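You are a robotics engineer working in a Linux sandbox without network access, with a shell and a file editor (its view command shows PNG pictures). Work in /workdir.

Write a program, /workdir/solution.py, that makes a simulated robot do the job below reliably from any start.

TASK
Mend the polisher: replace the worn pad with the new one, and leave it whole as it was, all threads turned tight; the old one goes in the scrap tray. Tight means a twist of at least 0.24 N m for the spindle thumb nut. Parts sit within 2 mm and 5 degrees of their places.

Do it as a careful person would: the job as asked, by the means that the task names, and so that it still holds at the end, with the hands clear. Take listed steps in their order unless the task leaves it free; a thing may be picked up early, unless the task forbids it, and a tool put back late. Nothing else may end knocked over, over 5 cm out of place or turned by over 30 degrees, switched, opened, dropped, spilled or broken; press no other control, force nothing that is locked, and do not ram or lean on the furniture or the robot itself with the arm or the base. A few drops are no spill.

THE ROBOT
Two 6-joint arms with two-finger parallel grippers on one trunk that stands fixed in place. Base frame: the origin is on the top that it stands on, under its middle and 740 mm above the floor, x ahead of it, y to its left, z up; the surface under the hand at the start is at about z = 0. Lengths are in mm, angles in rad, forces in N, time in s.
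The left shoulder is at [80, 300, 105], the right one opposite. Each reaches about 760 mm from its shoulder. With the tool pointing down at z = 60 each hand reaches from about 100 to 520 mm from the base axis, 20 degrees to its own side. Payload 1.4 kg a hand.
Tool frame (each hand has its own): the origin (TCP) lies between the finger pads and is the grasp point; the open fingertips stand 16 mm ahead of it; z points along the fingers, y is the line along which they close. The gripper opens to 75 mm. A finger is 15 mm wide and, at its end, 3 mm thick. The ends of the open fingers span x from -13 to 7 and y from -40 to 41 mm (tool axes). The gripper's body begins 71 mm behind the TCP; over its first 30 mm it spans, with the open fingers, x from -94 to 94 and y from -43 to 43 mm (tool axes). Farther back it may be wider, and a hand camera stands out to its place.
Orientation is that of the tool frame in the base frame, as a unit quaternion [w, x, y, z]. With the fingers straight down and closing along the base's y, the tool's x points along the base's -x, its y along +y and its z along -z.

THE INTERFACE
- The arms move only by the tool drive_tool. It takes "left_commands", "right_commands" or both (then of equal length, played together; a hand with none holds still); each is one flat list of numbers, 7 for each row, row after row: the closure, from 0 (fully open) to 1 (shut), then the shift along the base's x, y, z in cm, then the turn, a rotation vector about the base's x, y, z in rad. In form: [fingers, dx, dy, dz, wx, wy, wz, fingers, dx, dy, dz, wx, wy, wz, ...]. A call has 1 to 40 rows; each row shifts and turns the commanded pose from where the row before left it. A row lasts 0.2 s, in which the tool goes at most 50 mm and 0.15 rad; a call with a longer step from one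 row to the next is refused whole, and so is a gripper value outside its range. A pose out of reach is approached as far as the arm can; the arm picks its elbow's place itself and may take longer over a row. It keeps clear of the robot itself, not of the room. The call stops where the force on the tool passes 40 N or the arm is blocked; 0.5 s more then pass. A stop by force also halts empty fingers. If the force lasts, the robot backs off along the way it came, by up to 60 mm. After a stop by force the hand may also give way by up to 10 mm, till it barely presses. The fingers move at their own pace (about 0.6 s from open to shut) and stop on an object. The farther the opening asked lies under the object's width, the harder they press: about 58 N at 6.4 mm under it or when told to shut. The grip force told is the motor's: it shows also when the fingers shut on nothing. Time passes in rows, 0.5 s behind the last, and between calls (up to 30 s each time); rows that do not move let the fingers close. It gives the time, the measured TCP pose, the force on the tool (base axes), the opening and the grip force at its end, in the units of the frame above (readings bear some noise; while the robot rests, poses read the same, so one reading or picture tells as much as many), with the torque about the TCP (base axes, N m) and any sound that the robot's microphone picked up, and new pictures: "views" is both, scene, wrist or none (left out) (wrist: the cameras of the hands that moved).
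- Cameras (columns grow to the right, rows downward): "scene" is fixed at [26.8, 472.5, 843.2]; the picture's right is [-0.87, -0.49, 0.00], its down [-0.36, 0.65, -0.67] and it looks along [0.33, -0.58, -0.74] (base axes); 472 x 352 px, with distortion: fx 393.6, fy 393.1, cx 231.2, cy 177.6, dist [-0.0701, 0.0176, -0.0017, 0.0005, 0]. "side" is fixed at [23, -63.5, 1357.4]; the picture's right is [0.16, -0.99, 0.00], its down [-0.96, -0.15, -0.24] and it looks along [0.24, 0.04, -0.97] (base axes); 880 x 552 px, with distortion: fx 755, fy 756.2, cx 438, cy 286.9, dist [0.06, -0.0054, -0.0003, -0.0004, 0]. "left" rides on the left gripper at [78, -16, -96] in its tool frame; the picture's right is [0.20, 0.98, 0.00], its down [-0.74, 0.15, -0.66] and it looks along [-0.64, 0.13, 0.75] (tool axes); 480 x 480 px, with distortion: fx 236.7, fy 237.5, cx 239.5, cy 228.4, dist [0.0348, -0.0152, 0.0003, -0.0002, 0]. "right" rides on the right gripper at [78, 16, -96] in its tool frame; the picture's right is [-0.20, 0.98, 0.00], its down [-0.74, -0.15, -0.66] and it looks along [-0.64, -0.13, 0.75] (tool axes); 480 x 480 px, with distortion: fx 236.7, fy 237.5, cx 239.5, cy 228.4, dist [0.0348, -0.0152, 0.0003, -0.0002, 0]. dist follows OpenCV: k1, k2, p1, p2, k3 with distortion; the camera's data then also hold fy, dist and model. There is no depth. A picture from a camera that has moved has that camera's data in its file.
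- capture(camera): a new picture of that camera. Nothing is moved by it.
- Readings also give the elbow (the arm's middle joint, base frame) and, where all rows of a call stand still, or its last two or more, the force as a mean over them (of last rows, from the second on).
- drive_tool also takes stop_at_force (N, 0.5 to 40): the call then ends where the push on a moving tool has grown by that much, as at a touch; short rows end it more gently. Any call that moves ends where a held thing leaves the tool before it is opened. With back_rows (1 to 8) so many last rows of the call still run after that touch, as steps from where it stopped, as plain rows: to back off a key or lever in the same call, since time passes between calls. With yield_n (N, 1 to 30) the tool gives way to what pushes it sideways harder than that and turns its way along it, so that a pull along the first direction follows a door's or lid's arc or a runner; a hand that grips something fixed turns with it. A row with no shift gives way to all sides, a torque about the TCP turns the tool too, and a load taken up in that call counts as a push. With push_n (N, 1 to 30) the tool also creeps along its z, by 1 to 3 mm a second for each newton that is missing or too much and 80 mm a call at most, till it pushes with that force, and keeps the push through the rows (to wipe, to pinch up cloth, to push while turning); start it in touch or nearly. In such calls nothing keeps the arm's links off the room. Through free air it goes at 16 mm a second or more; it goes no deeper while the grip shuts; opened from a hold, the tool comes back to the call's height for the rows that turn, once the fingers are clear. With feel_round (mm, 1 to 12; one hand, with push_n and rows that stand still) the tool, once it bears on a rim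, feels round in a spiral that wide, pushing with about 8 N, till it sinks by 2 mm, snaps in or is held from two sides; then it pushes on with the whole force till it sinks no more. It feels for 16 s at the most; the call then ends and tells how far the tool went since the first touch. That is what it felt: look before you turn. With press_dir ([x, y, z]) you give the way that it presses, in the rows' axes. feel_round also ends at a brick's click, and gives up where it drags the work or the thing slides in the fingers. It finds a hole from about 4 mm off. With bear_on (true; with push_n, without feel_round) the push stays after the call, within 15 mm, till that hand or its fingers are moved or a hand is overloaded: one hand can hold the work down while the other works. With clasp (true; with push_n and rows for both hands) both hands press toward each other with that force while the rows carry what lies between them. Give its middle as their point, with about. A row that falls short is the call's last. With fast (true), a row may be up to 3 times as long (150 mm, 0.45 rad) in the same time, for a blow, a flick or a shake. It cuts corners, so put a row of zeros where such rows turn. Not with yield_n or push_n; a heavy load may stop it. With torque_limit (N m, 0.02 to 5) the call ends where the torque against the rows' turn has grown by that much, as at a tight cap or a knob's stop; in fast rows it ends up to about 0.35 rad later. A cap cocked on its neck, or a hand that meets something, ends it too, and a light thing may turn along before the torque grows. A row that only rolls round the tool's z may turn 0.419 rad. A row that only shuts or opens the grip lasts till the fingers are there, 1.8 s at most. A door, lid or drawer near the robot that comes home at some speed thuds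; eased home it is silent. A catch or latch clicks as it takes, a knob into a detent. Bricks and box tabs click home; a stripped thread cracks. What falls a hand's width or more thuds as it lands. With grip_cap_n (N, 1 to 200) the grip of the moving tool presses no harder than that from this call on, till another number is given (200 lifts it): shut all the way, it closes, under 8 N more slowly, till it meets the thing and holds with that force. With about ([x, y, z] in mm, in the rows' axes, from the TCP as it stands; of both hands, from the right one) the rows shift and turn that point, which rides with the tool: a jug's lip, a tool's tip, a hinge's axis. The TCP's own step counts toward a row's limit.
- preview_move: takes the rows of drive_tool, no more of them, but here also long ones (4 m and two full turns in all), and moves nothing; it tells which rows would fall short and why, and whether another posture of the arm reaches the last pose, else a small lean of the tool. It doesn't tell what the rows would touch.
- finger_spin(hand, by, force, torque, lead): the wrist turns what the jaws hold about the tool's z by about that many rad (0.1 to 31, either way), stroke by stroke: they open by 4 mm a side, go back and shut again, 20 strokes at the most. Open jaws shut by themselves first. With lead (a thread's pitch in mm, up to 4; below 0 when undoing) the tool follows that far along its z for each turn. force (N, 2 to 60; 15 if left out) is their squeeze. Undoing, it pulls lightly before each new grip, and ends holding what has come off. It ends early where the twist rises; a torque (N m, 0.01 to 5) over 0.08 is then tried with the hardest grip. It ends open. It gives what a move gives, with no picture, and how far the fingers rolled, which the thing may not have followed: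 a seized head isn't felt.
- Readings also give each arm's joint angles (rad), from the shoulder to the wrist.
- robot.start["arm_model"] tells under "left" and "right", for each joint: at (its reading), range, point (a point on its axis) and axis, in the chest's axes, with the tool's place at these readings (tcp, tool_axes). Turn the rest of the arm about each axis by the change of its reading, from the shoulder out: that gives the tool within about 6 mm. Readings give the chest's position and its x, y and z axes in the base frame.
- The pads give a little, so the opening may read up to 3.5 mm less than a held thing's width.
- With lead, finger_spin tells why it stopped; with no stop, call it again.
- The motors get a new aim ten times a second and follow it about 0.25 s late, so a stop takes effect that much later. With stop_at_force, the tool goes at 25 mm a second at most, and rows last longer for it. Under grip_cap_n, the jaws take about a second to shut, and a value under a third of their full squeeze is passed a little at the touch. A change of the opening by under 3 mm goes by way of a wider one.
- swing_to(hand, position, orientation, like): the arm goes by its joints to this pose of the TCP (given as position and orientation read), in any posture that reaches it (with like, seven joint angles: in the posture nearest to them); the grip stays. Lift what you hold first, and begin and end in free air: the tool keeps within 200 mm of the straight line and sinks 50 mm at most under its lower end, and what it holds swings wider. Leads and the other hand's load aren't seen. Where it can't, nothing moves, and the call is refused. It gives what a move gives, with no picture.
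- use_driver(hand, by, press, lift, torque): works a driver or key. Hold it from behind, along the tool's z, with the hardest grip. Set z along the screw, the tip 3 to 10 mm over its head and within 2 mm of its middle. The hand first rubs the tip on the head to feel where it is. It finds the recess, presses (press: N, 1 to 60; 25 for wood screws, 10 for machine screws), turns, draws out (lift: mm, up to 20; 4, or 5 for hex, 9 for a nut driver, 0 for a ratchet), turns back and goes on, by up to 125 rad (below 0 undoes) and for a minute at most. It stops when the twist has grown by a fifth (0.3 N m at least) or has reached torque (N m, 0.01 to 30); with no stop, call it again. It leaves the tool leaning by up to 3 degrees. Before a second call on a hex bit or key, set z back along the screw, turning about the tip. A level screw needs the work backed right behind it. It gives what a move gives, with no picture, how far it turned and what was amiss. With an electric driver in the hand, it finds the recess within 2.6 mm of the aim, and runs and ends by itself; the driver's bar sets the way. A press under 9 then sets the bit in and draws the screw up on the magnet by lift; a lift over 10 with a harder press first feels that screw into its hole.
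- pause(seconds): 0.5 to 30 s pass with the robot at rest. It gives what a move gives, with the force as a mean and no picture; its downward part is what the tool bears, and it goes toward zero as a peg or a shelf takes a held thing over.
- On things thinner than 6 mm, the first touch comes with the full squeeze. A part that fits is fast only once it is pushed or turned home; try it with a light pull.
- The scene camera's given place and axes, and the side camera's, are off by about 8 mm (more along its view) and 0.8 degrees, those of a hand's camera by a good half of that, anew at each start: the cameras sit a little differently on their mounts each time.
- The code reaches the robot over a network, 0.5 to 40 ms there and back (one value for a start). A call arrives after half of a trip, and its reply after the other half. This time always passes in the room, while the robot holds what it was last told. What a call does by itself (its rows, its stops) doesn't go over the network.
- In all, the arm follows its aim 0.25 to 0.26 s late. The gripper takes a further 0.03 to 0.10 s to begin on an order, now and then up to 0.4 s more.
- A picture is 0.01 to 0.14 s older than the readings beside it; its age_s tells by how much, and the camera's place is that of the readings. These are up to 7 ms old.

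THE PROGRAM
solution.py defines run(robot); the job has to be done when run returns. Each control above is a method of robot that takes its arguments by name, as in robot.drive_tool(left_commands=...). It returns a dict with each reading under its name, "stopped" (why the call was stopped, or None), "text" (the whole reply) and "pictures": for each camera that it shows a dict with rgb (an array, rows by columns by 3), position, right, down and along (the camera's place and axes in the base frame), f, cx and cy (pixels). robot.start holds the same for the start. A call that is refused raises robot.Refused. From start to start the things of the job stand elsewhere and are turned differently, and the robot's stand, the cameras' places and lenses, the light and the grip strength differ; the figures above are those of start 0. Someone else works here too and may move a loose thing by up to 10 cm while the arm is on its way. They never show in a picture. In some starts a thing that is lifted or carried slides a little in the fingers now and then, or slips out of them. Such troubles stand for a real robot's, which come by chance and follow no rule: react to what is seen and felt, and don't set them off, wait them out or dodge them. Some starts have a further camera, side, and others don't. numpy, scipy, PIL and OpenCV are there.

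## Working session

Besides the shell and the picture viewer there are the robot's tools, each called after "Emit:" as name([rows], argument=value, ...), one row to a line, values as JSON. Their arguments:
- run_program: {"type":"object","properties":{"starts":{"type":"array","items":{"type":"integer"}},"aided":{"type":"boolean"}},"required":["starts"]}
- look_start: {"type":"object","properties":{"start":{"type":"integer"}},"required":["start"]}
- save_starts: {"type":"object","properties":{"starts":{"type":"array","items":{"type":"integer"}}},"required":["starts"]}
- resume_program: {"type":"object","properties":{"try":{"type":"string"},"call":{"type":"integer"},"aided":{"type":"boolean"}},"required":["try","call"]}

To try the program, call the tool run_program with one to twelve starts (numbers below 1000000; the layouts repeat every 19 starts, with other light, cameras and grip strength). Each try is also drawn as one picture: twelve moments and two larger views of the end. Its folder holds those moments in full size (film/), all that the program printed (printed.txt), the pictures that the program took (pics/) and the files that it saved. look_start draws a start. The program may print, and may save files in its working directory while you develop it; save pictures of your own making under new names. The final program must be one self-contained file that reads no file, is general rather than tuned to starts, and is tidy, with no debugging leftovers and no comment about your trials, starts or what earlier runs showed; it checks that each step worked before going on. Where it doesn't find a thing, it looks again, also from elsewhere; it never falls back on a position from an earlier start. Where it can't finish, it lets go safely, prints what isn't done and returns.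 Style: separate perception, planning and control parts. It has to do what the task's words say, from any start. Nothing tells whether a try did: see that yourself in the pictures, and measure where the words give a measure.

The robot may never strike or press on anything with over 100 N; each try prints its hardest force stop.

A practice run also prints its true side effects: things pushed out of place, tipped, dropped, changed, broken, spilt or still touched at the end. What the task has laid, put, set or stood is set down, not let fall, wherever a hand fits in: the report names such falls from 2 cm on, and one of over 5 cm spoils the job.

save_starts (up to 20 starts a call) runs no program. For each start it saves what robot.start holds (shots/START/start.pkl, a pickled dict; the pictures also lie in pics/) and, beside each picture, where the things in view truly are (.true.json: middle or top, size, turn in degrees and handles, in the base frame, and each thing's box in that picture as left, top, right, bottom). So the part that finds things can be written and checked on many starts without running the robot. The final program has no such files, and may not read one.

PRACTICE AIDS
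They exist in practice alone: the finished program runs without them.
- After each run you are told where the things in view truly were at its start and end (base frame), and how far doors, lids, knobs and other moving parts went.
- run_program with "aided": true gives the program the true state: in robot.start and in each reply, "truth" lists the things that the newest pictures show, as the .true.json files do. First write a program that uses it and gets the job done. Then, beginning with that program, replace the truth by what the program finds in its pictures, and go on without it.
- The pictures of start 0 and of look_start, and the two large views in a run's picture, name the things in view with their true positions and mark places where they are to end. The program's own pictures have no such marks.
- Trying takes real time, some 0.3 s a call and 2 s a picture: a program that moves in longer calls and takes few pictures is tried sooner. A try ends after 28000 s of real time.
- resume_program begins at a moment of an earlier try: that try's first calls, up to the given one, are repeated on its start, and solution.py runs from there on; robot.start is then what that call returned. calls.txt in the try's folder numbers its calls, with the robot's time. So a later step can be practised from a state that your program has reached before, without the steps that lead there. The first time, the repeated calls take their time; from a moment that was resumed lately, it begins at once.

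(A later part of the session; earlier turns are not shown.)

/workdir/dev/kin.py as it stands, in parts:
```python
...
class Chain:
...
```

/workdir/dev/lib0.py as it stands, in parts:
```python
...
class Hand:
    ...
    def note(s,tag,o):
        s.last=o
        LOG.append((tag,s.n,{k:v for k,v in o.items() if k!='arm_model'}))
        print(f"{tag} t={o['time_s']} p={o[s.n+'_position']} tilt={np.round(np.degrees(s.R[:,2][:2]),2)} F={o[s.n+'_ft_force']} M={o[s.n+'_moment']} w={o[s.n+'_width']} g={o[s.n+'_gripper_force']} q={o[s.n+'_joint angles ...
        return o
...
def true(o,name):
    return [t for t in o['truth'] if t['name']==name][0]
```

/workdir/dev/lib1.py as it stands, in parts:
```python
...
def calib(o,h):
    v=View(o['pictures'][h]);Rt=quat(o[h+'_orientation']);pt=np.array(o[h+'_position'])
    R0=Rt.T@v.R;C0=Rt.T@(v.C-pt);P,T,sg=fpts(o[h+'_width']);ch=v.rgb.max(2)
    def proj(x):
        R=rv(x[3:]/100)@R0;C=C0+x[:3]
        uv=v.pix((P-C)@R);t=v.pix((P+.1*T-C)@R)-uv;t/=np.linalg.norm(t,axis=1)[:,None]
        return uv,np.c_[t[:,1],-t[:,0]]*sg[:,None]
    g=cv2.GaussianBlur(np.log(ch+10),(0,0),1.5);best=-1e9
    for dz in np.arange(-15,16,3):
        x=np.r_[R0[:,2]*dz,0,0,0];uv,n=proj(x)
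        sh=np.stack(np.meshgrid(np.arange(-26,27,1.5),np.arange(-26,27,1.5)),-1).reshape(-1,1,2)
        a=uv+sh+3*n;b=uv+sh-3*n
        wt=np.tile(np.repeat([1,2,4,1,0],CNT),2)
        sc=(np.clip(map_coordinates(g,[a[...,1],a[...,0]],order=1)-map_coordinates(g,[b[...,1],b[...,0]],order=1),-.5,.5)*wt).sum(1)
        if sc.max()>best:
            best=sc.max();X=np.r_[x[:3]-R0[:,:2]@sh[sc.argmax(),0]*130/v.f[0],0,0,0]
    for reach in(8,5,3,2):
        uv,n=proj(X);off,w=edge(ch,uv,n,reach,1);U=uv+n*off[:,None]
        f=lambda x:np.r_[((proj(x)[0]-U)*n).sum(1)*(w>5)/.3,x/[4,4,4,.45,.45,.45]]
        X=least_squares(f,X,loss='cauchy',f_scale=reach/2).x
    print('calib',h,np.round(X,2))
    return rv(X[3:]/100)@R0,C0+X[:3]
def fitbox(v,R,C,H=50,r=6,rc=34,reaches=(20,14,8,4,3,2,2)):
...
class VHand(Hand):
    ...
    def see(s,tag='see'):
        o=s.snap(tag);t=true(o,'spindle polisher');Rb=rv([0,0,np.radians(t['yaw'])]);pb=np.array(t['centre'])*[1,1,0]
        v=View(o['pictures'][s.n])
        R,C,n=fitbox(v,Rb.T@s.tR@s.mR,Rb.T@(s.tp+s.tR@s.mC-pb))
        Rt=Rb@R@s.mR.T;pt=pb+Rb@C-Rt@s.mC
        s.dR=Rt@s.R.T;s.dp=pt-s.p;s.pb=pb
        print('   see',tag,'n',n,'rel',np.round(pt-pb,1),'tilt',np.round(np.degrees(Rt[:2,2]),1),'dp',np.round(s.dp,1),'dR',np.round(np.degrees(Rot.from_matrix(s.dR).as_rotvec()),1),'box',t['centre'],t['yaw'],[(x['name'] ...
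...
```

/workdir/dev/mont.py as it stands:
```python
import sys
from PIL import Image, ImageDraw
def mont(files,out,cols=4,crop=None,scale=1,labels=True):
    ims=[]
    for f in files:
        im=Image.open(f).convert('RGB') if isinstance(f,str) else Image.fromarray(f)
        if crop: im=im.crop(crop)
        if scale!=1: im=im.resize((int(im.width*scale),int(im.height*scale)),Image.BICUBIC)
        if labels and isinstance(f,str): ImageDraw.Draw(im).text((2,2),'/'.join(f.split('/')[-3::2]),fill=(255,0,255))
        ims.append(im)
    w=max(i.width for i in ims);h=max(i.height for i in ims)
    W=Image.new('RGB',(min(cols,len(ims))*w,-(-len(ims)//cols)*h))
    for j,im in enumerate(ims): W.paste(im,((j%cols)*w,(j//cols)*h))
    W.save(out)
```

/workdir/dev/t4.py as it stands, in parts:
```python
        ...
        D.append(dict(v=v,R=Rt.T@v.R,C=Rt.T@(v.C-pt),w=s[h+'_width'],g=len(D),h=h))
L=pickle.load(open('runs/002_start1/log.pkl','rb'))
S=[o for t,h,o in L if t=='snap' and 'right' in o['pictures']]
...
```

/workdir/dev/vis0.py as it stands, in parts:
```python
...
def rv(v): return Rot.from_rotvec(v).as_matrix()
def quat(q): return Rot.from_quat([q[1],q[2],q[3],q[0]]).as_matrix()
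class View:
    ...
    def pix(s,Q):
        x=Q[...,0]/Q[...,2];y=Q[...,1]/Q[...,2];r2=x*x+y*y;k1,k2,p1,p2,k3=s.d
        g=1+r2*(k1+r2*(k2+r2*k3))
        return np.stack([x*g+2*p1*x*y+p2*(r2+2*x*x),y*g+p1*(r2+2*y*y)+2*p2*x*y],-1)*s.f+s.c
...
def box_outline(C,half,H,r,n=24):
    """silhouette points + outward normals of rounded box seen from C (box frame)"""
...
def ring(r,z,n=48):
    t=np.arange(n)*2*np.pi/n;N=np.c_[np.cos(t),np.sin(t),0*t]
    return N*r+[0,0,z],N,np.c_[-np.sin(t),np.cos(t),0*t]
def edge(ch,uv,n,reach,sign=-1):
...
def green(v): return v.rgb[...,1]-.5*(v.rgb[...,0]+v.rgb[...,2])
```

View /workdir/pics/m.png

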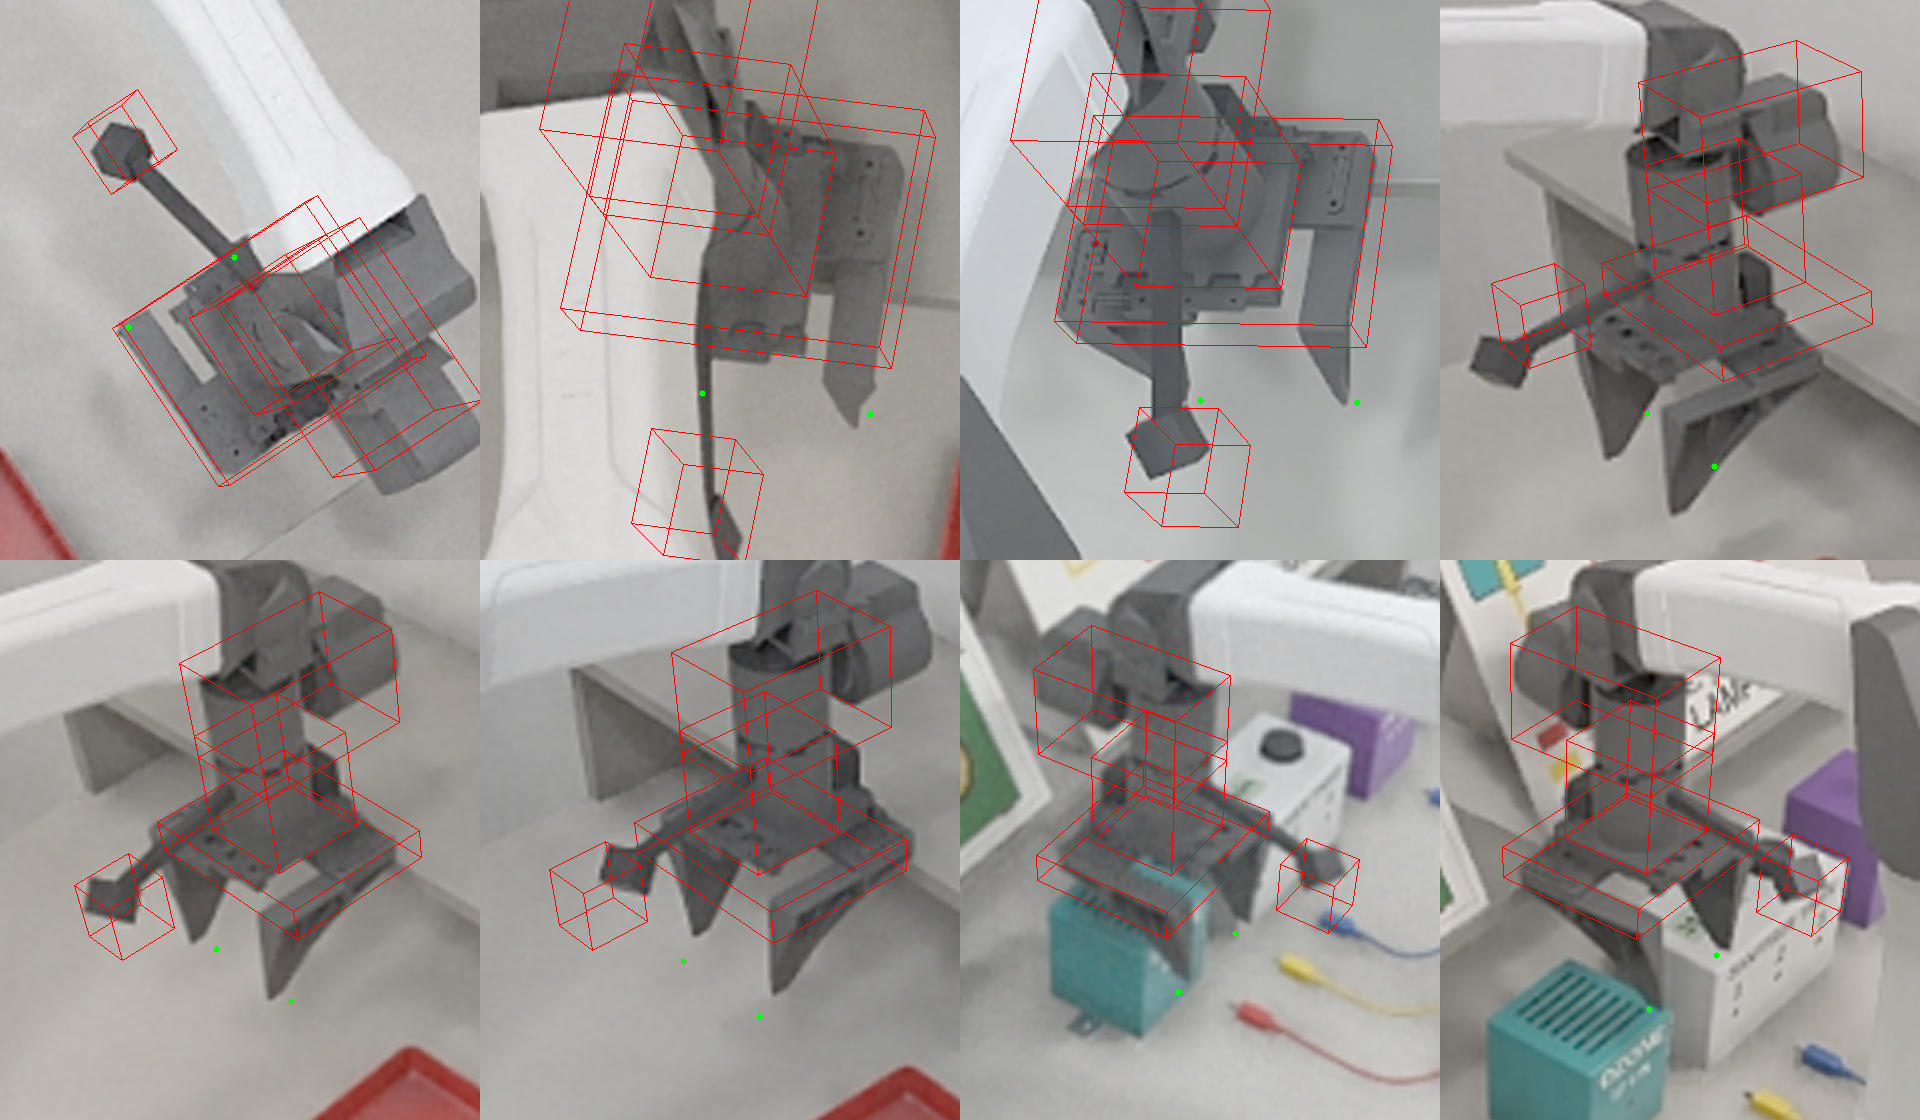

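```bash
cd /workdir
cat > dev/t6.py <<'EOF'
import sys,glob,io,contextlib; sys.path.insert(0,'dev')
exec(open('dev/lib0.py').read()+open('dev/vis0.py').read()+open('dev/lib1.py').read())
from mont import mont
from scipy.sparse import lil_matrix
D=[]
for run in sorted(glob.glob('runs/005*')):
    st=pickle.load(open(f"shots/{run.split('start')[1]}/start.pkl",'rb'))
    M={h:calib(st,h) for h in('left','right')}
    for t,h,o in pickle.load(open(run+'/log.pkl','rb')):
        if t!='snap':continue
        v=View(o['pictures'][h]);tb=true(o,'spindle polisher');Rb=rv([0,0,np.radians(tb['yaw'])]);pb=np.array(tb['centre'])*[1,1,0]
        Rt=quat(o[h+'_orientation']);pt=np.array(o[h+'_position'])
        R0=Rb.T@Rt@M[h][0];C0=Rb.T@(pt+Rt@M[h][1]-pb)
        R,C,n=fitbox(v,R0,C0,reaches=(30,20,20,14,8,4,3,2,2))
        D.append(dict(v=v,R=R,C=C,R0=R0,C0=C0,Rb=Rb,h=h,run=run,M=M[h],n=n,q=o[h+'_joint angles'],ch=green(v)))
def model(d,m,x):
    R=rv(x[3:]/200)@d['R'];C=d['C']+x[:3];v=d['v']
    return R,C
def feats(d,m):
    R,C,v=d['R'],d['C'],d['v']
    P,N,G=box_outline(C,65,m[0],m[1]);keep=np.ones(len(P),bool)
    for ax in(0,1):
        for s in(-1,1):
            if -2<s*C[ax]-65<14: keep&=~(s*N[:,ax]>.9)
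    P,N=P[keep],N[keep];Nc=N@R; n=Nc[:,:2]/np.linalg.norm(Nc[:,:2],axis=1)[:,None]
    base=P-m[1]*N;sx=np.where(abs(abs(base)-[65-m[1],65-m[1],1e9])<1e-6,np.sign(base),0);top=abs(base[:,2]-(m[0]-m[1]))<1e-6;bot=abs(base[:,2]-m[1])<1e-6
    P2,N2,T2=ring(m[2],m[0]);k=N2@(C/np.linalg.norm(C[:2]))>-0.1;P2,N2,T2=P2[k],N2[k],T2[k]
    uv2=v.pix((P2-C)@R);t=v.pix((P2+.1*T2-C)@R)-uv2;t/=np.linalg.norm(t,axis=1)[:,None];n2=np.c_[-t[:,1],t[:,0]]
    n2*=np.sign(((uv2-v.pix(([0,0,m[0]]-C)@R))*n2).sum(1))[:,None]
    dH=np.r_[np.outer(top,[0,0,1]),np.tile([0,0,1],(len(P2),1))]
    dr=np.r_[N-sx+np.outer(bot*1.-top,[0,0,1]),0*P2];dc=np.r_[0*P,N2]
    return np.r_[P,P2],np.r_[n,-n2],np.stack([dH,dr,dc],-1),np.r_[np.where(bot,1,np.where(top,0,2)),[3]*len(P2)]
m=np.array([50,6,34,0.])
for reach in(4,3,3,2,2):
    O=[]
    for d in D:
        P,n,J,g=feats(d,m);uv=d['v'].pix((P-d['C'])@d['R']);off,w=edge(d['ch'],uv,n,reach);k=w>3
        O.append((P[k],n[k],J[k],(uv+n*off[:,None])[k],g[k]))
    def f(z):
        r=[]
        for j,(d,(P,n,J,U,g)) in enumerate(zip(D,O)):
            R,C=model(d,m,z[4+6*j:10+6*j]);r.append(((d['v'].pix((P+J@z[:3]-C)@R)-U)*n).sum(1)+m[3]+z[3])
        return np.concatenate(r)
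    z=np.zeros(4+6*len(D));sp=lil_matrix((len(f(z)),len(z)));sp[:,:4]=1;a=0
    for j,o in enumerate(O): sp[a:a+len(o[0]),4+6*j:10+6*j]=1;a+=len(o[0])
    o=least_squares(f,z,jac_sparsity=sp,loss='cauchy',f_scale=.3,max_nfev=20)
    for j,d in enumerate(D): d['R'],d['C']=model(d,m,o.x[4+6*j:10+6*j])
    m=m+o.x[:4];g=np.concatenate([x[4] for x in O]);print(np.round(m,2),[(np.round(np.median(o.fun[g==k]),2),np.round(np.median(abs(o.fun[g==k])),2)) for k in range(4)])
for d in D:
    Rt=d['R']@d['M'][0].T;pt=d['C']-Rt@d['M'][1];Rt0=d['R0']@d['M'][0].T;pt0=d['C0']-Rt0@d['M'][1]
    print(d['run'][-7:],d['h'][0],d['n'],np.round(d['Rb']@(pt-pt0),1),np.round(np.degrees(d['Rb']@Rot.from_matrix(Rt@Rt0.T).as_rotvec()),1))
pickle.dump((D,m),open('dev/cal.pkl','wb'))
EOF
time python3 dev/t6.py | sed 's/np.float64//g'
```

```text
calib left [ 4.81 -6.2  -1.35 -0.28  0.19 -0.02]
calib right [ 4.62  0.03 -7.4  -0.17 -0.58 -0.44]
calib left [ 1.39 -2.33  4.83 -0.49  0.28  0.48]
calib right [ 3.84  5.87 -1.07 -0.41 -0.98 -1.04]
calib left [-2.42  3.45  2.7  -0.19  0.11 -0.07]
calib right [ 2.19 -0.7  -2.27 -0.62  0.06  0.55]
calib left [ 5.9  -2.92  2.24  0.34  0.56  0.29]
calib right [-7.92 -4.4  10.91 -0.43  0.52 -0.57]
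[50.29  6.24 34.07 -0.1 ] [((-0.0), (0.15)), ((0.25), (0.33)), ((-0.25), (0.37)), ((0.02), (0.15))]
[ 5.042e+01  6.510e+00  3.412e+01 -5.000e-02] [((-0.0), (0.14)), ((0.25), (0.35)), ((-0.25), (0.35)), ((0.02), (0.14))]
[ 5.052e+01  6.720e+00  3.414e+01 -2.000e-02] [((-0.01), (0.14)), ((0.31), (0.37)), ((-0.22), (0.35)), ((0.02), (0.14))]
[ 5.065e+01  6.900e+00  3.416e+01 -1.000e-02] [((-0.0), (0.13)), ((0.28), (0.32)), ((-0.19), (0.33)), ((0.0), (0.13))]
[ 5.068e+01  6.940e+00  3.415e+01 -1.000e-02] [((-0.01), (0.12)), ((0.28), (0.32)), ((-0.19), (0.33)), ((0.01), (0.13))]
start17 r 93 [ -5.2 -10.    0.1] [ 0.2  2.  -4.5]
start17 r 93 [ -4.5 -10.1   0.1] [ 0.2  1.8 -4.4]
start17 r 81 [ -0.1 -10.7   7.2] [-4.6  1.6 -4.3]
start17 r 93 [ -4.2 -10.    0.2] [ 0.2  1.8 -4.4]
start17 r 83 [-2.4 -4.6  0.7] [-0.   0.1 -4.5]
start17 r 109 [-1.9 -3.9  3.4] [-1.2  1.5 -4.3]
start17 r 79 [ -5.5 -10.3  -1.9] [ 0.6  2.7 -3.5]
start17 l 84 [-1.1  7.8  1. ] [0.5 0.3 0. ]
start17 l 95 [-0.8  7.4  1.2] [0.7 0.2 0.1]
start17 l 70 [-0.2  4.9  3.9] [0.1 2.5 0.4]
start17 l 94 [-2.2  6.1  1.2] [ 0.8  0.4 -0.1]
start17 l 92 [2.5 6.9 1.8] [0.3 0.7 0.2]
start17 l 107 [3.9 4.8 3.7] [1.4 1.5 0.1]
start17 l 74 [-2.7  7.8 -1.1] [ 0.3  0.1 -0.1]
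_start3 r 82 [-5.4  3.2  2.4] [ 0.9 -2.4 -0.2]
_start3 r 89 [-6.   3.5  2. ] [ 0.9 -2.3  0.3]
_start3 r 72 [-4.2  6.7  3.2] [-0.2 -3.8 -0.4]
_start3 r 82 [-4.9  3.   1.8] [ 0.9 -2.4 -0. ]
_start3 r 88 [-7.6  5.9  1.4] [ 0.6 -1.9  0.5]
_start3 r 80 [ 2.   3.7 -1.2] [1.7 2.6 0.5]
_start3 r 56 [-5.3  1.9  2.9] [ 0.9 -2.7 -0.1]
_start3 l 54 [ 8.2 11.2 -0.7] [7.6 0.1 3.7]
_start3 l 54 [ 9.2 13.8  0.4] [6.9 1.  2.7]
_start3 l 78 [ 7.7 12.7 -2.8] [ 3.8 -1.4  1.1]
_start3 l 58 [ 9.5 13.7 -0. ] [6.6 0.8 2.4]
_start3 l 59 [ 4.9  1.1 -5.7] [14.2 -4.2  1.6]
_start3 l 73 [9.9 8.4 1.2] [ 8.1 -2.3  0.7]
_start3 l 81 [ 6.8 16.7 -7.7] [ 3.6 -0.5  1.5]
_start6 r 87 [ 5.2 -8.3 -2. ] [-3.5 -2.6  3.6]
_start6 r 55 [ 7.8 -5.2  0.9] [-6.  -0.6  2.5]
_start6 r 59 [ 7.9 -0.6  2.5] [-4.9 -3.3  5.9]
_start6 r 64 [ 8.9 -5.5  1.1] [-5.8 -0.3  2.5]
_start6 r 81 [ 1.7 -5.8 -1. ] [-4.6 -1.2  4.4]
_start6 r 94 [ 6.3 -4.5  1.4] [-3.7  0.2  5.3]
_start6 r 76 [ 5.2 -8.6 -4.6] [-3.8 -3.1  3.3]
_start6 l 78 [-2.8 -3.   0.6] [ 1.  -0.4 -0.2]
_start6 l 74 [-3.  -2.   0.4] [ 0.9 -0.3 -0.3]
_start6 l 48 [-1.5  1.1  2.1] [-2.4  3.6  1.8]
_start6 l 77 [-4.3 -2.8 -0.5] [ 0.8 -0.3 -0.7]
_start6 l 86 [-1.4 -1.9 -1.9] [-0.6 -0.9 -0.4]
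_start6 l 70 [-3.9 -5.3 -1.5] [ 2.2 -1.9 -1. ]
_start6 l 49 [-4.5 -0.2 -1.2] [ 0.2 -1.1 -0.9]
_start9 r 87 [-2.8  1.6  2.6] [ 0.5 -2.   1.4]
_start9 r 77 [-2.6  1.8  1.9] [ 0.7 -2.2  1.5]
_start9 r 83 [-0.3  4.2  1.5] [ 1.4 -1.6  1.6]
_start9 r 77 [-2.2  1.2  1.7] [ 0.8 -2.   1.5]
_start9 r 82 [-5.2  4.1  1.6] [-0.2 -1.2  1.6]
_start9 r 87 [-0.2  4.3  1.2] [0.3 0.6 2.1]
_start9 r 41 [-1.6  1.4  2.4] [-0.1 -1.9  1.2]
_start9 l 73 [ 1.8 -0.6  4.7] [2.9 0.2 2.2]
_start9 l 69 [-0.5  0.2  3.1] [ 2.8 -0.7  2.2]
_start9 l 92 [-1.2 -1.9  0.7] [ 0.9 -2.3  0.8]
_start9 l 76 [-0.2 -0.7  3.7] [ 2.9 -0.4  1.8]
_start9 l 56 [-2.5 -1.   3.8] [ 4.8 -4.1 -1.1]
_start9 l 72 [-0.  -4.5  0.6] [ 4.8 -2.6  0.8]
_start9 l 63 [-2.7  1.9  0.3] [ 0.8 -1.3  0.9]
real	0m34.694s
user	0m28.931s
sys	0m5.761s
```

```bash
cd /workdir; cat > dev/t7.py <<'EOF'
import sys,glob; sys.path.insert(0,'dev')
exec(open('dev/vis0.py').read())
from mont import mont
D,m=pickle.load(open('dev/cal.pkl','rb'))
ims=[]
for j in (2,22,25,29,37,48):
    d=D[j];v,R,C=d['v'],d['R'],d['C'];k=2
    im=cv2.resize((255*(v.rgb/255)**.7).astype(np.uint8),None,fx=k,fy=k,interpolation=cv2.INTER_CUBIC)
    for P,col in [(box_outline(C,65,m[0],m[1])[0],(255,0,255)),(ring(m[2],m[0])[0],(255,0,255)),(ring(16,116)[0],(0,255,255)),(ring(26,88)[0],(255,255,0))]:
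        for u in v.pix((P-C)@R): cv2.circle(im,tuple(np.round((u+.5)*k-.5).astype(int)),1,col,-1)
    ims.append(im[:560,160:800]);print(np.round(C))
mont(ims,'pics/m.png',3)
EOF
python3 dev/t7.py
```

```text
[ 79.  84. 238.]
[-86. -57. 228.]
[-74.  52. 234.]
[ 82. -58. 229.]
[ 33. -90. 226.]
[ 81. -66. 211.]
```

View /workdir/pics/m.png

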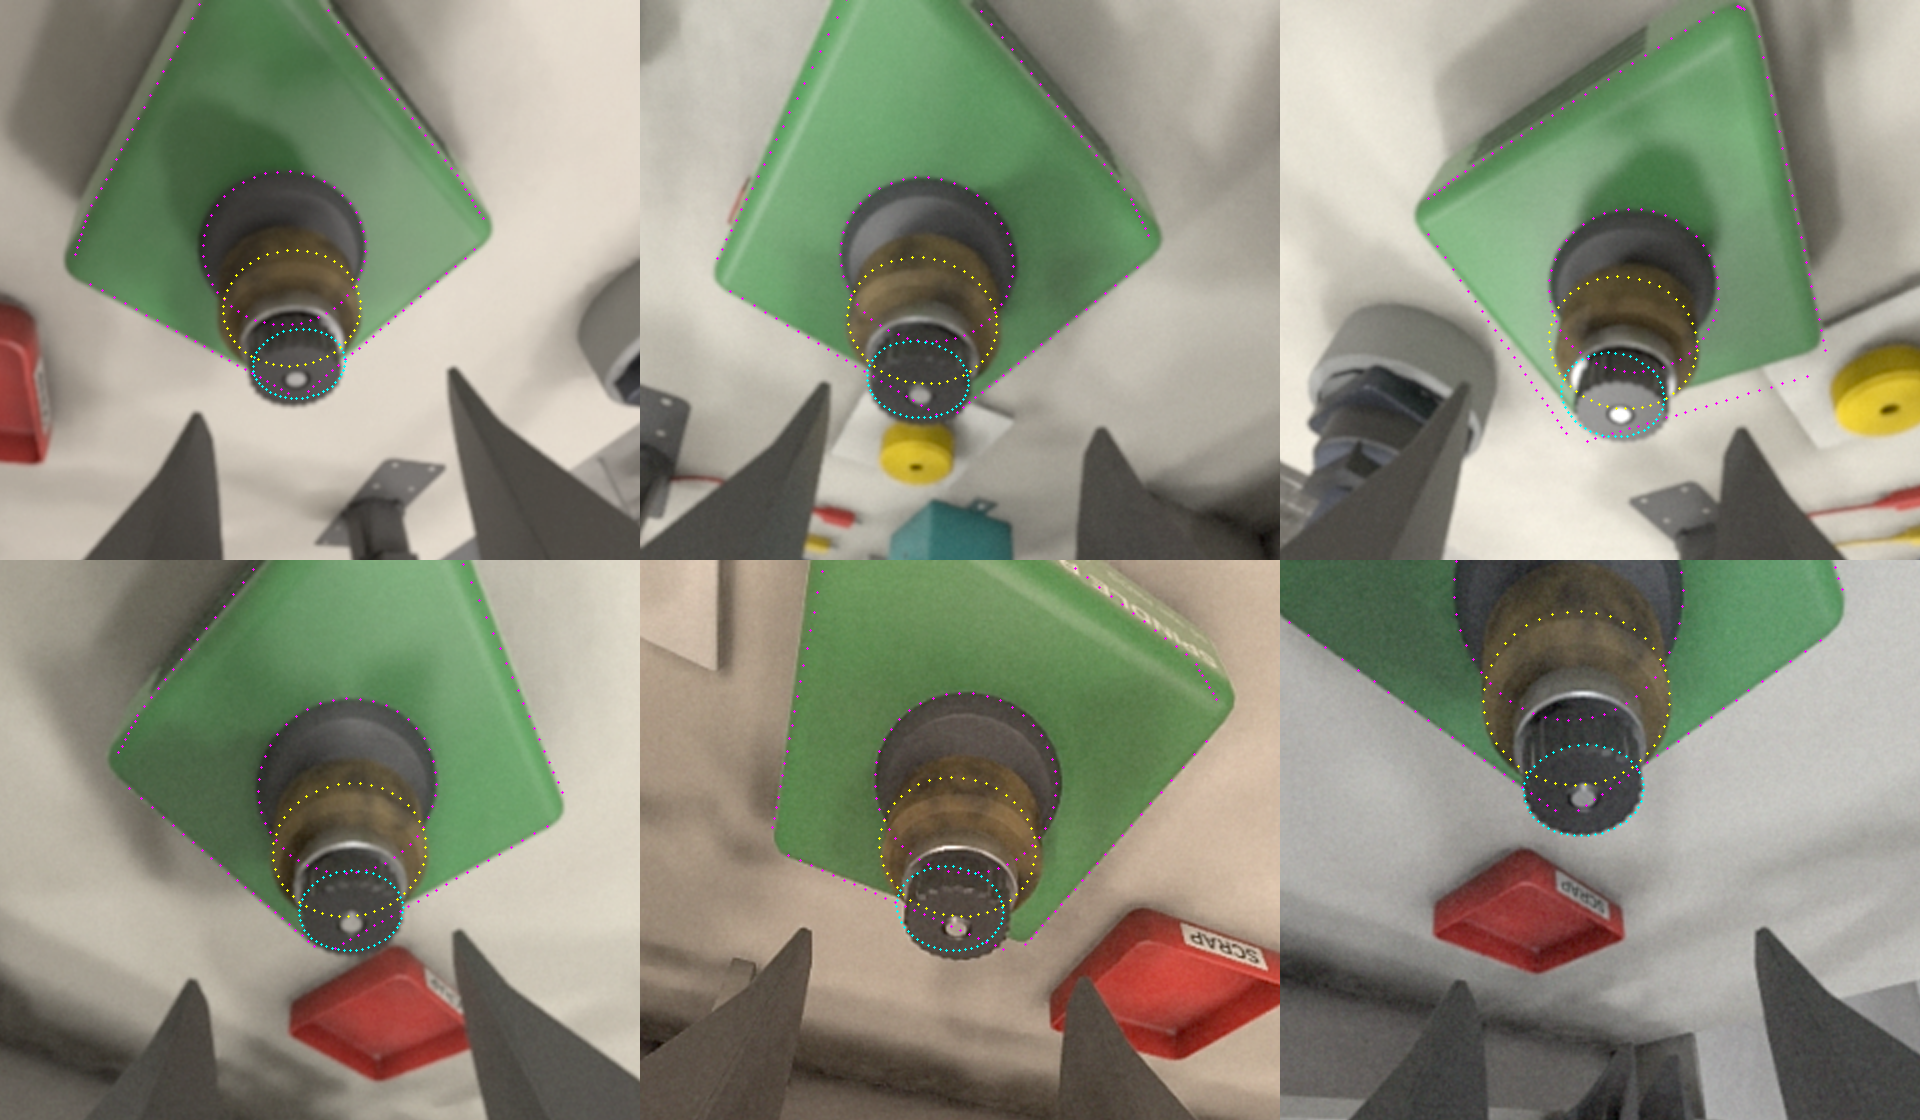

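```bash
cd /workdir; mkdir -p src
cat > src/a_geometry.py <<'EOF'
"""Replace the worn pad of a spindle polisher.

Perception fits outline models to the pictures, planning picks hands and hand
postures, control moves the arms, and the job strings the checked steps together.
Lengths are in mm, angles in rad; a pose is a 4 x 4 matrix.
"""
from collections import namedtuple
from functools import cached_property

import cv2
import numpy as np
from scipy.ndimage import gaussian_filter1d, map_coordinates
from scipy.spatial.transform import Rotation

# =============================================================================
# Geometry
# =============================================================================

UP = np.array([0.0, 0.0, 1.0])


def rotation(vector):
    return cv2.Rodrigues(np.array(vector, float))[0]


def rotation_vector(matrix):
    return Rotation.from_matrix(matrix).as_rotvec()


def pose(position=(0, 0, 0), axes=np.eye(3)):
    result = np.eye(4)
    result[:3, :3], result[:3, 3] = axes, position
    return result


def upright(x, y, z=0.0, yaw=0.0):
    return pose((x, y, z), rotation(UP * yaw))


def inverse(frame):
    return pose(-frame[:3, 3] @ frame[:3, :3], frame[:3, :3].T)


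def carry(frame, points):
    return np.asarray(points, float) @ frame[:3, :3].T + frame[:3, 3]


def nudge(frame, step):
    """Shift a pose by step[:3] and turn it about its own origin by step[3:]."""
    return pose(frame[:3, 3] + step[:3], rotation(step[3:]) @ frame[:3, :3])


def step_between(first, second):
    return np.r_[second[:3, 3] - first[:3, 3], rotation_vector(second[:3, :3] @ first[:3, :3].T)]


def unit(vectors):
    return vectors / np.maximum(np.linalg.norm(vectors, axis=-1, keepdims=True), 1e-9)


def spread(*sigmas):
    return np.diag(np.square(np.array(sigmas, float)))


def circle(count):
    angle = np.arange(count) * 2 * np.pi / count
    return np.c_[np.cos(angle), np.sin(angle), np.zeros(count)]


def grid(*axes):
    return np.stack(np.meshgrid(*axes, indexing="ij"), -1).reshape(-1, len(axes))

EOF
cat > dev/p1.py <<'EOF'
HOUSING_HALF, HOUSING_TOP, HOUSING_ROUND, COLLAR_RADIUS = 65.0, 50.0, 7.0, 34.1
FINGER = np.array([(-41.4, 1.2, -25), (-7.7, 0, 16), (5.3, 0, 16), (5.3, 2.8, 16), (5.5, 7.5, -11), (5.6, 20.3, -42)])
GREEN, WARM, DARK, ANY = range(4)
Edges = namedtuple("Edges", "points tangents outwards cue sign")
Fit = namedtuple("Fit", "frame information share")

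class Picture:
    def __init__(self, data):
        rgb = data["rgb"].astype(np.float32)
        sample = rgb[::4, ::4].reshape(-1, 3)
        top = sample.max(1)
        grey = sample[(top > np.median(top)) & (top < 250) & (sample.min(1) > 0.7 * top)]
        white = np.median(grey, 0) if len(grey) > 100 else np.full(3, 160, np.float32)
        self.rgb = rgb * (160 / white)
        self.focal = np.array([data["f"], data.get("fy", data["f"])])
        self.centre = np.array([data["cx"], data["cy"]])
        self.lens = np.array(data.get("dist", np.zeros(5)), float)
        axes = np.array([data["right"], data["down"], data["along"]]).T
        self.stated = pose(data["position"], Rotation.from_matrix(axes).as_matrix())

    @cached_property
    def cues(self):
        red, green, blue = cv2.split(self.rgb)
        return np.stack([green - (red + blue) / 2, red - blue, -self.rgb.max(2)])

    def project(self, points):
        depth = np.maximum(points[..., 2], 0.3 * np.linalg.norm(points, axis=-1))
        x, y = points[..., 0] / depth, points[..., 1] / depth
        k1, k2, p1, p2, k3 = self.lens
        r2 = x * x + y * y
        capped = np.minimum(r2, 2.5)
        gain = 1 + capped * (k1 + capped * (k2 + capped * k3))
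        return np.stack([x * gain + 2 * p1 * x * y + p2 * (r2 + 2 * x * x),
                         y * gain + p1 * (r2 + 2 * y * y) + 2 * p2 * x * y], -1) * self.focal + self.centre

    def inside(self, pixels, margin=4):
        return ((pixels >= margin) & (pixels < np.array(self.rgb.shape[1::-1]) - margin)).all(-1)

    def trace(self, edges, frame):
        points = carry(frame, edges.points)
        pixels = self.project(points)
        along = unit(self.project(points + 0.1 * edges.tangents @ frame[:3, :3].T) - pixels)
        normals = along[:, ::-1] * [1, -1]
        out = self.project(points + 0.1 * edges.outwards @ frame[:3, :3].T) - pixels
        return pixels, normals * np.where((normals * out).sum(1) < 0, -1, 1)[:, None]

    def search(self, edges, pixels, normals, reach):
        steps = np.arange(-reach - 2, reach + 2.01, 0.5)
        across = np.array([-1.2, 0, 1.2])[:, None, None, None] * (normals[:, ::-1] * [1, -1])[:, None]
        where = (pixels[:, None] + steps[:, None] * normals[:, None] + across).astype(np.float32)
        colours = cv2.remap(self.rgb, where.reshape(-1, len(steps), 2), None, cv2.INTER_LINEAR, borderMode=cv2.BORDER_REPLICATE)
        colours = colours.reshape(3, len(pixels), len(steps), 3).mean(0)
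        colours = np.concatenate([colours, colours.max(2, keepdims=True)], 2)
        red, green, blue, top = np.moveaxis(-2 * gaussian_filter1d(colours, 1.5, axis=1, order=1), 2, 0)
        slopes = np.stack([green - (red + blue) / 2, red - blue, -top, np.sqrt((red ** 2 + green ** 2 + blue ** 2) / 3)])
        rows = np.arange(len(pixels))
        slope = slopes[edges.cue, rows] * edges.sign[:, None]
        peaks = (slope[:, 1:-1] >= slope[:, :-2]) & (slope[:, 1:-1] > slope[:, 2:]) & (np.abs(steps[1:-1]) <= reach)
        merit = peaks * slope[:, 1:-1] * np.exp(-0.5 * (steps[1:-1] / reach) ** 2)
        best = merit.argmax(1) + 1
        a, b, c = (slope[rows, best + k] for k in (-1, 0, 1))
        offsets = steps[best] + 0.25 * (a - c) / np.minimum(a - 2 * b + c, -1e-6)
        found = merit.max(1) > 2.5
        return np.where(found, offsets, 0), found * np.minimum(b / 8, 1)

def edges_of(points, tangents, outwards, cue, sign=1):
    count = len(points)
    return Edges(points, tangents * np.ones((count, 1)), outwards * np.ones((count, 1)), np.full(count, cue), np.full(count, sign))
def join(groups): return Edges(*(np.concatenate(field) for field in zip(*groups)))
def select(edges, keep): return Edges(*(field[keep] for field in edges))
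def ring_edges(radius, z, cue, sign=1, count=48):
    out = circle(count)
    return edges_of(out * radius + UP * z, np.cross(UP, out), out, cue, sign)
def turned_outline(profile, eye, cue, sign=1, count=48):
    """Silhouette of a convex turned body; profile lists (radius, z) from the foot up."""
    line = np.array([(0, profile[0][1]), *profile, (0, profile[-1][1])], float)
    faces = unit(np.diff(line, axis=0))[:, ::-1] * [1, -1]
    groups = []
    for k, (radius, z) in enumerate(profile):
        ring = ring_edges(radius, z, cue, sign, count)
        lower, upper = (ring.outwards * n[0] + UP * n[1] for n in faces[k:k + 2])
        sight = eye - ring.points
        groups.append(select(ring._replace(outwards=lower + upper), (sight * lower).sum(1) * (sight * upper).sum(1) < 0))
    for low, high, n in zip(line[1:-2], line[2:-1], faces[1:-1]):
        cosine = (low @ n - eye[2] * n[1]) / (n[0] * np.hypot(*eye[:2]) + 1e-9)
        if abs(cosine) < 1:
            share = np.linspace(0, 1, int(np.linalg.norm(high - low) / 3) + 2)[1:-1, None]
            for side in (-1, 1):
                out = rotation(UP * (np.arctan2(eye[1], eye[0]) + side * np.arccos(cosine)))[:, 0]
                a, b = out * low[0] + UP * low[1], out * high[0] + UP * high[1]
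                groups.append(edges_of(a + share * (b - a), unit(b - a), out * n[0] + UP * n[1], cue, sign))
    return join(groups)
def turned_points(profile): return np.vstack([circle(24) * r + UP * z for r, z in profile])
def housing_outline(eye):
    groups = []
    inner = HOUSING_HALF - HOUSING_ROUND
    for out in circle(4):
        if eye @ out < HOUSING_HALF - 3:
            along = np.cross(UP, out)
            axis = out * inner + UP * (HOUSING_TOP - HOUSING_ROUND)
            sight = eye - axis - along * (eye @ along)
            sine = HOUSING_ROUND / np.linalg.norm(sight)
            normal = unit(sight) * sine + np.cross(along, unit(sight)) * np.sqrt(1 - sine ** 2)
            groups.append(edges_of(axis + normal * HOUSING_ROUND + np.outer(np.linspace(-inner, inner, 24), along), along, normal, GREEN))
    collar = ring_edges(COLLAR_RADIUS, HOUSING_TOP, GREEN, -1, 64)
    return join(groups + [select(collar, collar.outwards @ unit(eye * [1, 1, 0]) > -0.2)])
def finger_outline(width):
    groups = []
    for side in (-1, 1):
        corners = (FINGER + [0, width / 2, 0]) * [1, side, 1]
        outs = np.array([(-1, 0, 1), (0, -side, 0.5), (1, 0, 1), (0, side, 0), (0, side, 0)])
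        for a, b, out, count in zip(corners, corners[1:], outs, (12, 8, 5, 12, 6)):
            groups.append(edges_of(a + np.outer(np.linspace(0.2, 0.8, count), b - a), unit(b - a), out, DARK))
    return join(groups)
def finger_hulls(width):
    back = [(-60, 0, -50), (5.6, 0, -50), (5.6, 28, -55)]
    return [(np.vstack([FINGER[k], extra]) + [0, width / 2, 0]) * [1, side, 1]
            for side in (-1, 1) for k, extra in ((slice(0, 5), [(5.5, 0, -11)]), ([0, 4, 5], back))]
def unhidden(picture, edges, frame, covers, margin=2.5):
    """The edges that lie in the picture and outside all covers (convex point sets in the camera's frame)."""
    pixels = picture.project(carry(frame, edges.points))
    keep = picture.inside(pixels)
    for cover in covers:
        hull = cv2.convexHull(picture.project(cover).astype(np.float32))[:, 0]
        sides = unit(np.roll(hull, -1, 0) - hull)[:, ::-1] * [1, -1]
        keep &= ((pixels[:, None] - hull) * sides).sum(2).max(1) > margin
    return select(edges, keep)
def eye_of(frame): return inverse(frame)[:3, 3]
def fit_outline(picture, outline, place, prior, start, reaches, noise=0.5):
    """place(step)-> object frame in camera. prior = covariance of step."""
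    step = np.array(start, float); stiffness = np.linalg.inv(prior); probe = np.diag([1e-2] * 3 + [1e-4] * 3)
    for reach in reaches:
        frame = place(step)
        edges = outline(frame)
        if len(edges.points) < 8: return Fit(step, np.zeros((6, 6)), 0.0)
        pixels, normals = picture.trace(edges, frame)
        offsets, strength = picture.search(edges, pixels, normals, reach)
        slopes = np.stack([((picture.project(carry(place(step + d), edges.points)) - pixels) * normals).sum(1) / d.sum() for d in probe], 1)
        change = np.zeros(6); scale = max(0.4, reach / 6)
        for k in range(8):
            misses = offsets - slopes @ change
            weights = strength / (1 + (misses / (scale * max(1, 4 - k))) ** 2) / (2 * scale) ** 2
            information = slopes.T @ (slopes * weights[:, None])
            change = np.linalg.solve(information + stiffness, slopes.T @ (weights * offsets) - stiffness @ step)
        step = step + change
    fit_outline.last=(edges,pixels,normals,misses,strength)
    return Fit(step, information, np.mean((np.abs(misses) < 0.8) & (strength > 0)))
def best_shift(picture, edges, frame, span, blur=2.0):
    pixels, normals = picture.trace(edges, frame)
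    use = edges.cue != ANY
    shifts = grid(*[np.arange(-span, span + 0.1, blur * 1.25)] * 2)
    size = np.array(picture.rgb.shape[1::-1]) - 1
    def read(side):
        at = np.clip(np.rint((pixels + side * 2 * blur * normals)[use] + shifts[:, None]), 0, size).astype(int)
        return picture.cues[edges.cue[use], at[..., 1], at[..., 0]]
    scores = np.clip((read(-1) - read(1)) * edges.sign[use] / 20, -1, 1).mean(1)
    return scores.max(), shifts[scores.argmax()]
EOF
cat > dev/t8.py <<'EOF'
import sys,glob,time; sys.path.insert(0,'dev')
exec(open('src/a_geometry.py').read()+open('dev/p1.py').read())
from mont import mont
from kin import Chain
def toolpose(o,h):
    q=o[h+'_orientation'];return pose(o[h+'_position'],Rotation.from_quat([*q[1:],q[0]]).as_matrix())
def mount(o,h):
    pic=Picture(o['pictures'][h]);M=inverse(toolpose(o,h))@pic.stated;e=finger_outline(o[h+'_width'])
    best=[]
    for dz in range(-15,16,3):
        F=inverse(nudge(M,np.r_[M[:3,2]*dz,0,0,0]));s,sh=best_shift(pic,e,F,26,1.2)
        best.append((s,np.r_[M[:3,2]*dz-M[:3,:2]@sh*130/pic.focal[0],0,0,0]))
    f=fit_outline(pic,lambda F:e,lambda s:inverse(nudge(M,s)),spread(4,4,4,.008,.008,.008),max(best,key=lambda b:b[0])[1],(6,4,3,2,2))
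    print('mount',h,np.round(f.frame*[1,1,1,100,100,100],2),round(f.share,2))
    return nudge(M,f.frame)
G=dict(H=50.,rr=7.,rc=34.1,pr=26.,c0=4.,c1=4.,nr=15.6,nz=116.)
def stack(pic,covers):
    def outline(F):
        eye=eye_of(F)
        pad=[(G['pr']-G['c0'],68),(G['pr'],68+G['c0']),(G['pr'],93-G['c1']),(G['pr']-G['c1'],93)];fl=[(18,93),(18,102)];nut=[(G['nr'],102),(G['nr'],G['nz'])]
        cp,cf,cn=(carry(F,turned_points(p)) for p in(pad,fl,nut))
        return join([unhidden(pic,housing_outline(eye),F,covers+[cp,cf,cn]),unhidden(pic,turned_outline(pad,eye,WARM),F,covers+[cf,cn]),unhidden(pic,turned_outline(nut,eye,ANY),F,covers+[cf])])
    return outline
D=[]
for run in sorted(glob.glob('runs/005*'))+['runs/002_start1']:
    st=pickle=__import__('pickle');st=pickle.load(open(f"shots/{run.split('start')[1]}/start.pkl",'rb'))
    M={h:mount(st,h) for h in('left','right')}
    for t,h,o in pickle.load(open(run+'/log.pkl','rb')):
        if t!='snap' or h not in o['pictures'] or o[h+'_width']<70 or (t=='snap' and o[h+'_position'][1]<-45):continue
        tb=[x for x in o['truth'] if x['name']=='spindle polisher'][0];B=upright(*tb['centre'][:2],0,np.radians(tb['yaw']))
        pic=Picture(o['pictures'][h]);T=toolpose(o,h)
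        D.append(dict(pic=pic,T=T,B=B,M=M[h],h=h,run=run,q=np.delete(o[h+'_joint angles'],2),chain=Chain(st,h),covers=[carry(inverse(M[h]),c) for c in finger_hulls(o[h+'_width'])]))
def run_fit(d,first=True):
    pic=d['pic'];ol=stack(pic,d['covers']);place=lambda s:inverse(nudge(d['T'],s)@d['M'])@d['B']
    if first:
        F=place(np.zeros(6));sc,sh=best_shift(pic,ol(F),F,45,2.5)
        cam=d['T']@d['M'];s0=np.r_[-cam[:3,:2]@sh*carry(F,[0,0,60])[2]/pic.focal[0],0,0,0]
    f=fit_outline(pic,ol,place,spread(15,15,8,.07,.07,.07),s0 if first else d['fit'].frame,(14,12,9,6,4,3,2,2) if first else (3,2,2))
    d['fit']=f;d['last']=fit_outline.last
if __name__=='__main__':
  t0=time.time()
  for d in D: run_fit(d)
  print('time per fit',(time.time()-t0)/len(D),'shares',np.round([d['fit'].share for d in D],2))
  def cost():
    global HOUSING_TOP,HOUSING_ROUND,COLLAR_RADIUS
    HOUSING_TOP,HOUSING_ROUND,COLLAR_RADIUS=G['H'],G['rr'],G['rc']
    r=[]
    for d in D[::2]:
        run_fit(d,False);r.append(np.log1p((d['last'][3][d['last'][4]>0]/.4)**2))
    return np.concatenate(r).mean()
  for it in range(3):
    for k,s in(('H',.7),('rr',1),('rc',.2),('pr',.2),('c0',.8),('c1',.8),('nr',.2)):
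        c=[];g=G[k]
        for a in(-1,0,1): G[k]=g+a*s;c.append(cost())
        G[k]=g+s*np.clip(.5*(c[0]-c[2])/max(c[0]+c[2]-2*c[1],1e-4),-1.5,1.5)
    print({k:round(float(v),2) for k,v in G.items()},cost())
  for d in D: run_fit(d)
  print(np.round([d['fit'].share for d in D],2))
  for d in D[14:35]: print(d['run'][-7:],d['h'][0],np.round(d['fit'].frame*[1,1,1,57.3,57.3,57.3],1),np.round(np.sqrt(np.diag(np.linalg.inv(d['fit'].information)))*[1,1,1,57.3,57.3,57.3],1))
  pickle.dump([{k:(v if k!='fit' else tuple(v)) for k,v in d.items() if k not in('pic','last')} for d in D],open('dev/cal.pkl','wb'))
  ims=[]
  for j in (2,22,25,29,37,48):
    d=D[j];k=2;im=cv2.resize(np.clip(255*(d['pic'].rgb/255)**.7,0,255).astype(np.uint8),None,fx=k,fy=k,interpolation=cv2.INTER_CUBIC)
    e,px,n,ms,stg=d['last']
    for u,a,b in zip(px,ms,stg): cv2.circle(im,tuple(np.round((u+.5)*k-.5).astype(int)),1,(255,0,255) if abs(a)<.8 and b>0 else (255,0,0),-1)
    ims.append(im[:480,200:760])
  mont(ims,'pics/m.png',3)
EOF
time python3 dev/t8.py
```

```text
mount left [ 4.83 -5.94 -1.48 -0.16  0.22  0.12] 0.99
mount right [ 4.44  0.41 -7.48  0.03 -0.46 -0.28] 0.77
mount left [ 1.45 -2.29  4.8  -0.45  0.22  0.5 ] 0.98
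mount right [ 3.14  6.53 -1.38 -0.2  -0.44 -0.59] 0.79
mount left [-2.43  3.45  2.56 -0.2   0.15 -0.06] 1.0
mount right [ 2.22 -0.69 -2.38 -0.6   0.06  0.52] 0.95
mount left [ 5.87 -3.07  2.23  0.25  0.57  0.22] 0.97
mount right [-7.86 -3.73 10.93 -0.04  0.42 -0.26] 0.8
mount left [-0.71 -0.59 -4.11 -0.39  0.31 -0.25] 1.0
mount right [-0.35  0.01  1.75 -0.05 -0.27 -0.72] 0.86
time per fit 0.134881173094658 shares [0.94 0.88 0.88 0.9  0.82 0.93 0.88 0.88 0.88 0.87 0.87 0.9  0.95 0.78
 0.9  0.84 0.85 0.88 0.83 0.92 0.85 0.9  0.89 0.82 0.86 0.88 0.98 0.84
 0.94 0.82 0.87 0.88 0.83 0.88 0.77 0.88 0.89 0.88 0.89 0.9  0.9  0.89
 0.85 0.87 0.9  0.84 0.84 0.9  0.95 0.89 0.94 0.86 0.92 0.9  0.98 0.83
 0.9  0.94 0.88 0.96 0.91 0.93 0.93 0.93 0.91 0.92 0.92 0.96 0.95 0.88
 0.83 0.92 0.92]
{'H': 51.05, 'rr': 8.06, 'rc': 33.8, 'pr': 26.19, 'c0': 4.12, 'c1': 2.8, 'nr': 15.3, 'nz': 116.0} 0.29693948597548864
{'H': 51.2, 'rr': 8.36, 'rc': 33.93, 'pr': 26.19, 'c0': 3.68, 'c1': 2.69, 'nr': 15.26, 'nz': 116.0} 0.26364264364655937
{'H': 51.33, 'rr': 8.26, 'rc': 33.99, 'pr': 26.18, 'c0': 3.57, 'c1': 2.59, 'nr': 15.3, 'nz': 116.0} 0.2539183007857165
[1.   0.99 0.97 0.99 0.99 0.99 0.99 1.   1.   1.   0.99 0.99 0.98 0.99
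 0.99 0.98 0.97 0.99 1.   0.98 0.93 0.97 0.98 0.98 0.96 0.96 1.   0.97
 0.98 0.97 0.94 0.98 0.99 0.97 0.97 0.95 0.98 0.99 0.97 0.95 0.96 0.97
 0.98 0.99 0.94 0.96 0.99 0.99 0.98 0.98 0.99 0.99 1.   0.96 1.   0.95
 0.97 0.96 0.92 0.98 0.92 0.95 0.99 0.97 0.98 0.99 0.99 1.   0.99 0.99
 0.97 0.96 0.97]
_start3 r [-4.4  4.1  2.2  0.9 -2.2  0.2] [0.3 0.4 0.2 0.2 0.1 0.2]
_start3 r [-5.3  4.3  1.8  0.9 -2.1  0.7] [0.2 0.3 0.2 0.2 0.1 0.2]
_start3 r [-3.   6.1  1.1  0.9 -2.3  0.7] [0.3 0.3 0.2 0.2 0.2 0.4]
_start3 r [-4.   4.   1.6  0.8 -2.2  0.3] [0.3 0.3 0.2 0.2 0.1 0.2]
_start3 r [-6.6  5.9  1.   0.6 -2.   0.6] [0.3 0.2 0.2 0.1 0.2 0.2]
_start3 r [-4.9  5.6 -0.1  0.8 -2.1  0.8] [0.3 0.2 0.2 0.1 0.2 0.2]
_start3 r [-4.1  3.   2.8  0.8 -2.4  0.1] [0.3 0.4 0.2 0.2 0.1 0.2]
_start3 l [ 8.3 16.5 -5.   4.2 -0.6  1.5] [0.3 0.4 0.3 0.2 0.1 0.4]
_start3 l [ 7.5 15.5 -4.2  4.  -0.6  1.1] [0.2 0.3 0.2 0.2 0.1 0.2]
_start3 l [ 8.6 12.9 -3.3  3.8 -1.2  1.1] [0.2 0.2 0.2 0.1 0.2 0.2]
_start3 l [ 7.6 15.5 -4.2  4.2 -0.7  1.2] [0.3 0.3 0.2 0.2 0.1 0.2]
_start3 l [10.6 16.5 -3.3  4.6 -0.9  1. ] [0.3 0.4 0.2 0.2 0.2 0.2]
_start3 l [11.3 14.3  0.7  4.2 -1.4  1. ] [0.2 0.3 0.2 0.2 0.1 0.2]
_start3 l [ 7.6 15.6 -8.4  3.8 -0.3  1.2] [0.3 0.4 0.2 0.2 0.1 0.4]
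_start6 r [ 6.5 -6.9 -2.1 -3.9 -2.1  3.7] [0.3 0.4 0.3 0.2 0.2 0.2]
_start6 r [ 6.9 -6.9 -2.  -3.8 -1.9  4.2] [0.3 0.3 0.2 0.2 0.2 0.2]
_start6 r [ 8.8 -2.9 -1.6 -2.5 -2.1  4.5] [0.3 0.4 0.3 0.2 0.2 0.4]
_start6 r [ 7.1 -7.3 -2.  -3.8 -1.9  4. ] [0.3 0.3 0.2 0.2 0.1 0.2]
_start6 r [ 3.  -6.2 -1.4 -4.4 -0.8  4.3] [0.3 0.2 0.2 0.1 0.2 0.2]
_start6 r [ 4.9 -5.5 -0.2 -3.1 -1.   4.8] [0.3 0.2 0.2 0.1 0.2 0.2]
_start6 r [ 6.4 -7.3 -5.1 -4.1 -2.7  3.4] [0.3 0.4 0.2 0.2 0.2 0.4]
real	1m35.038s
user	1m31.391s
sys	0m3.528s
```

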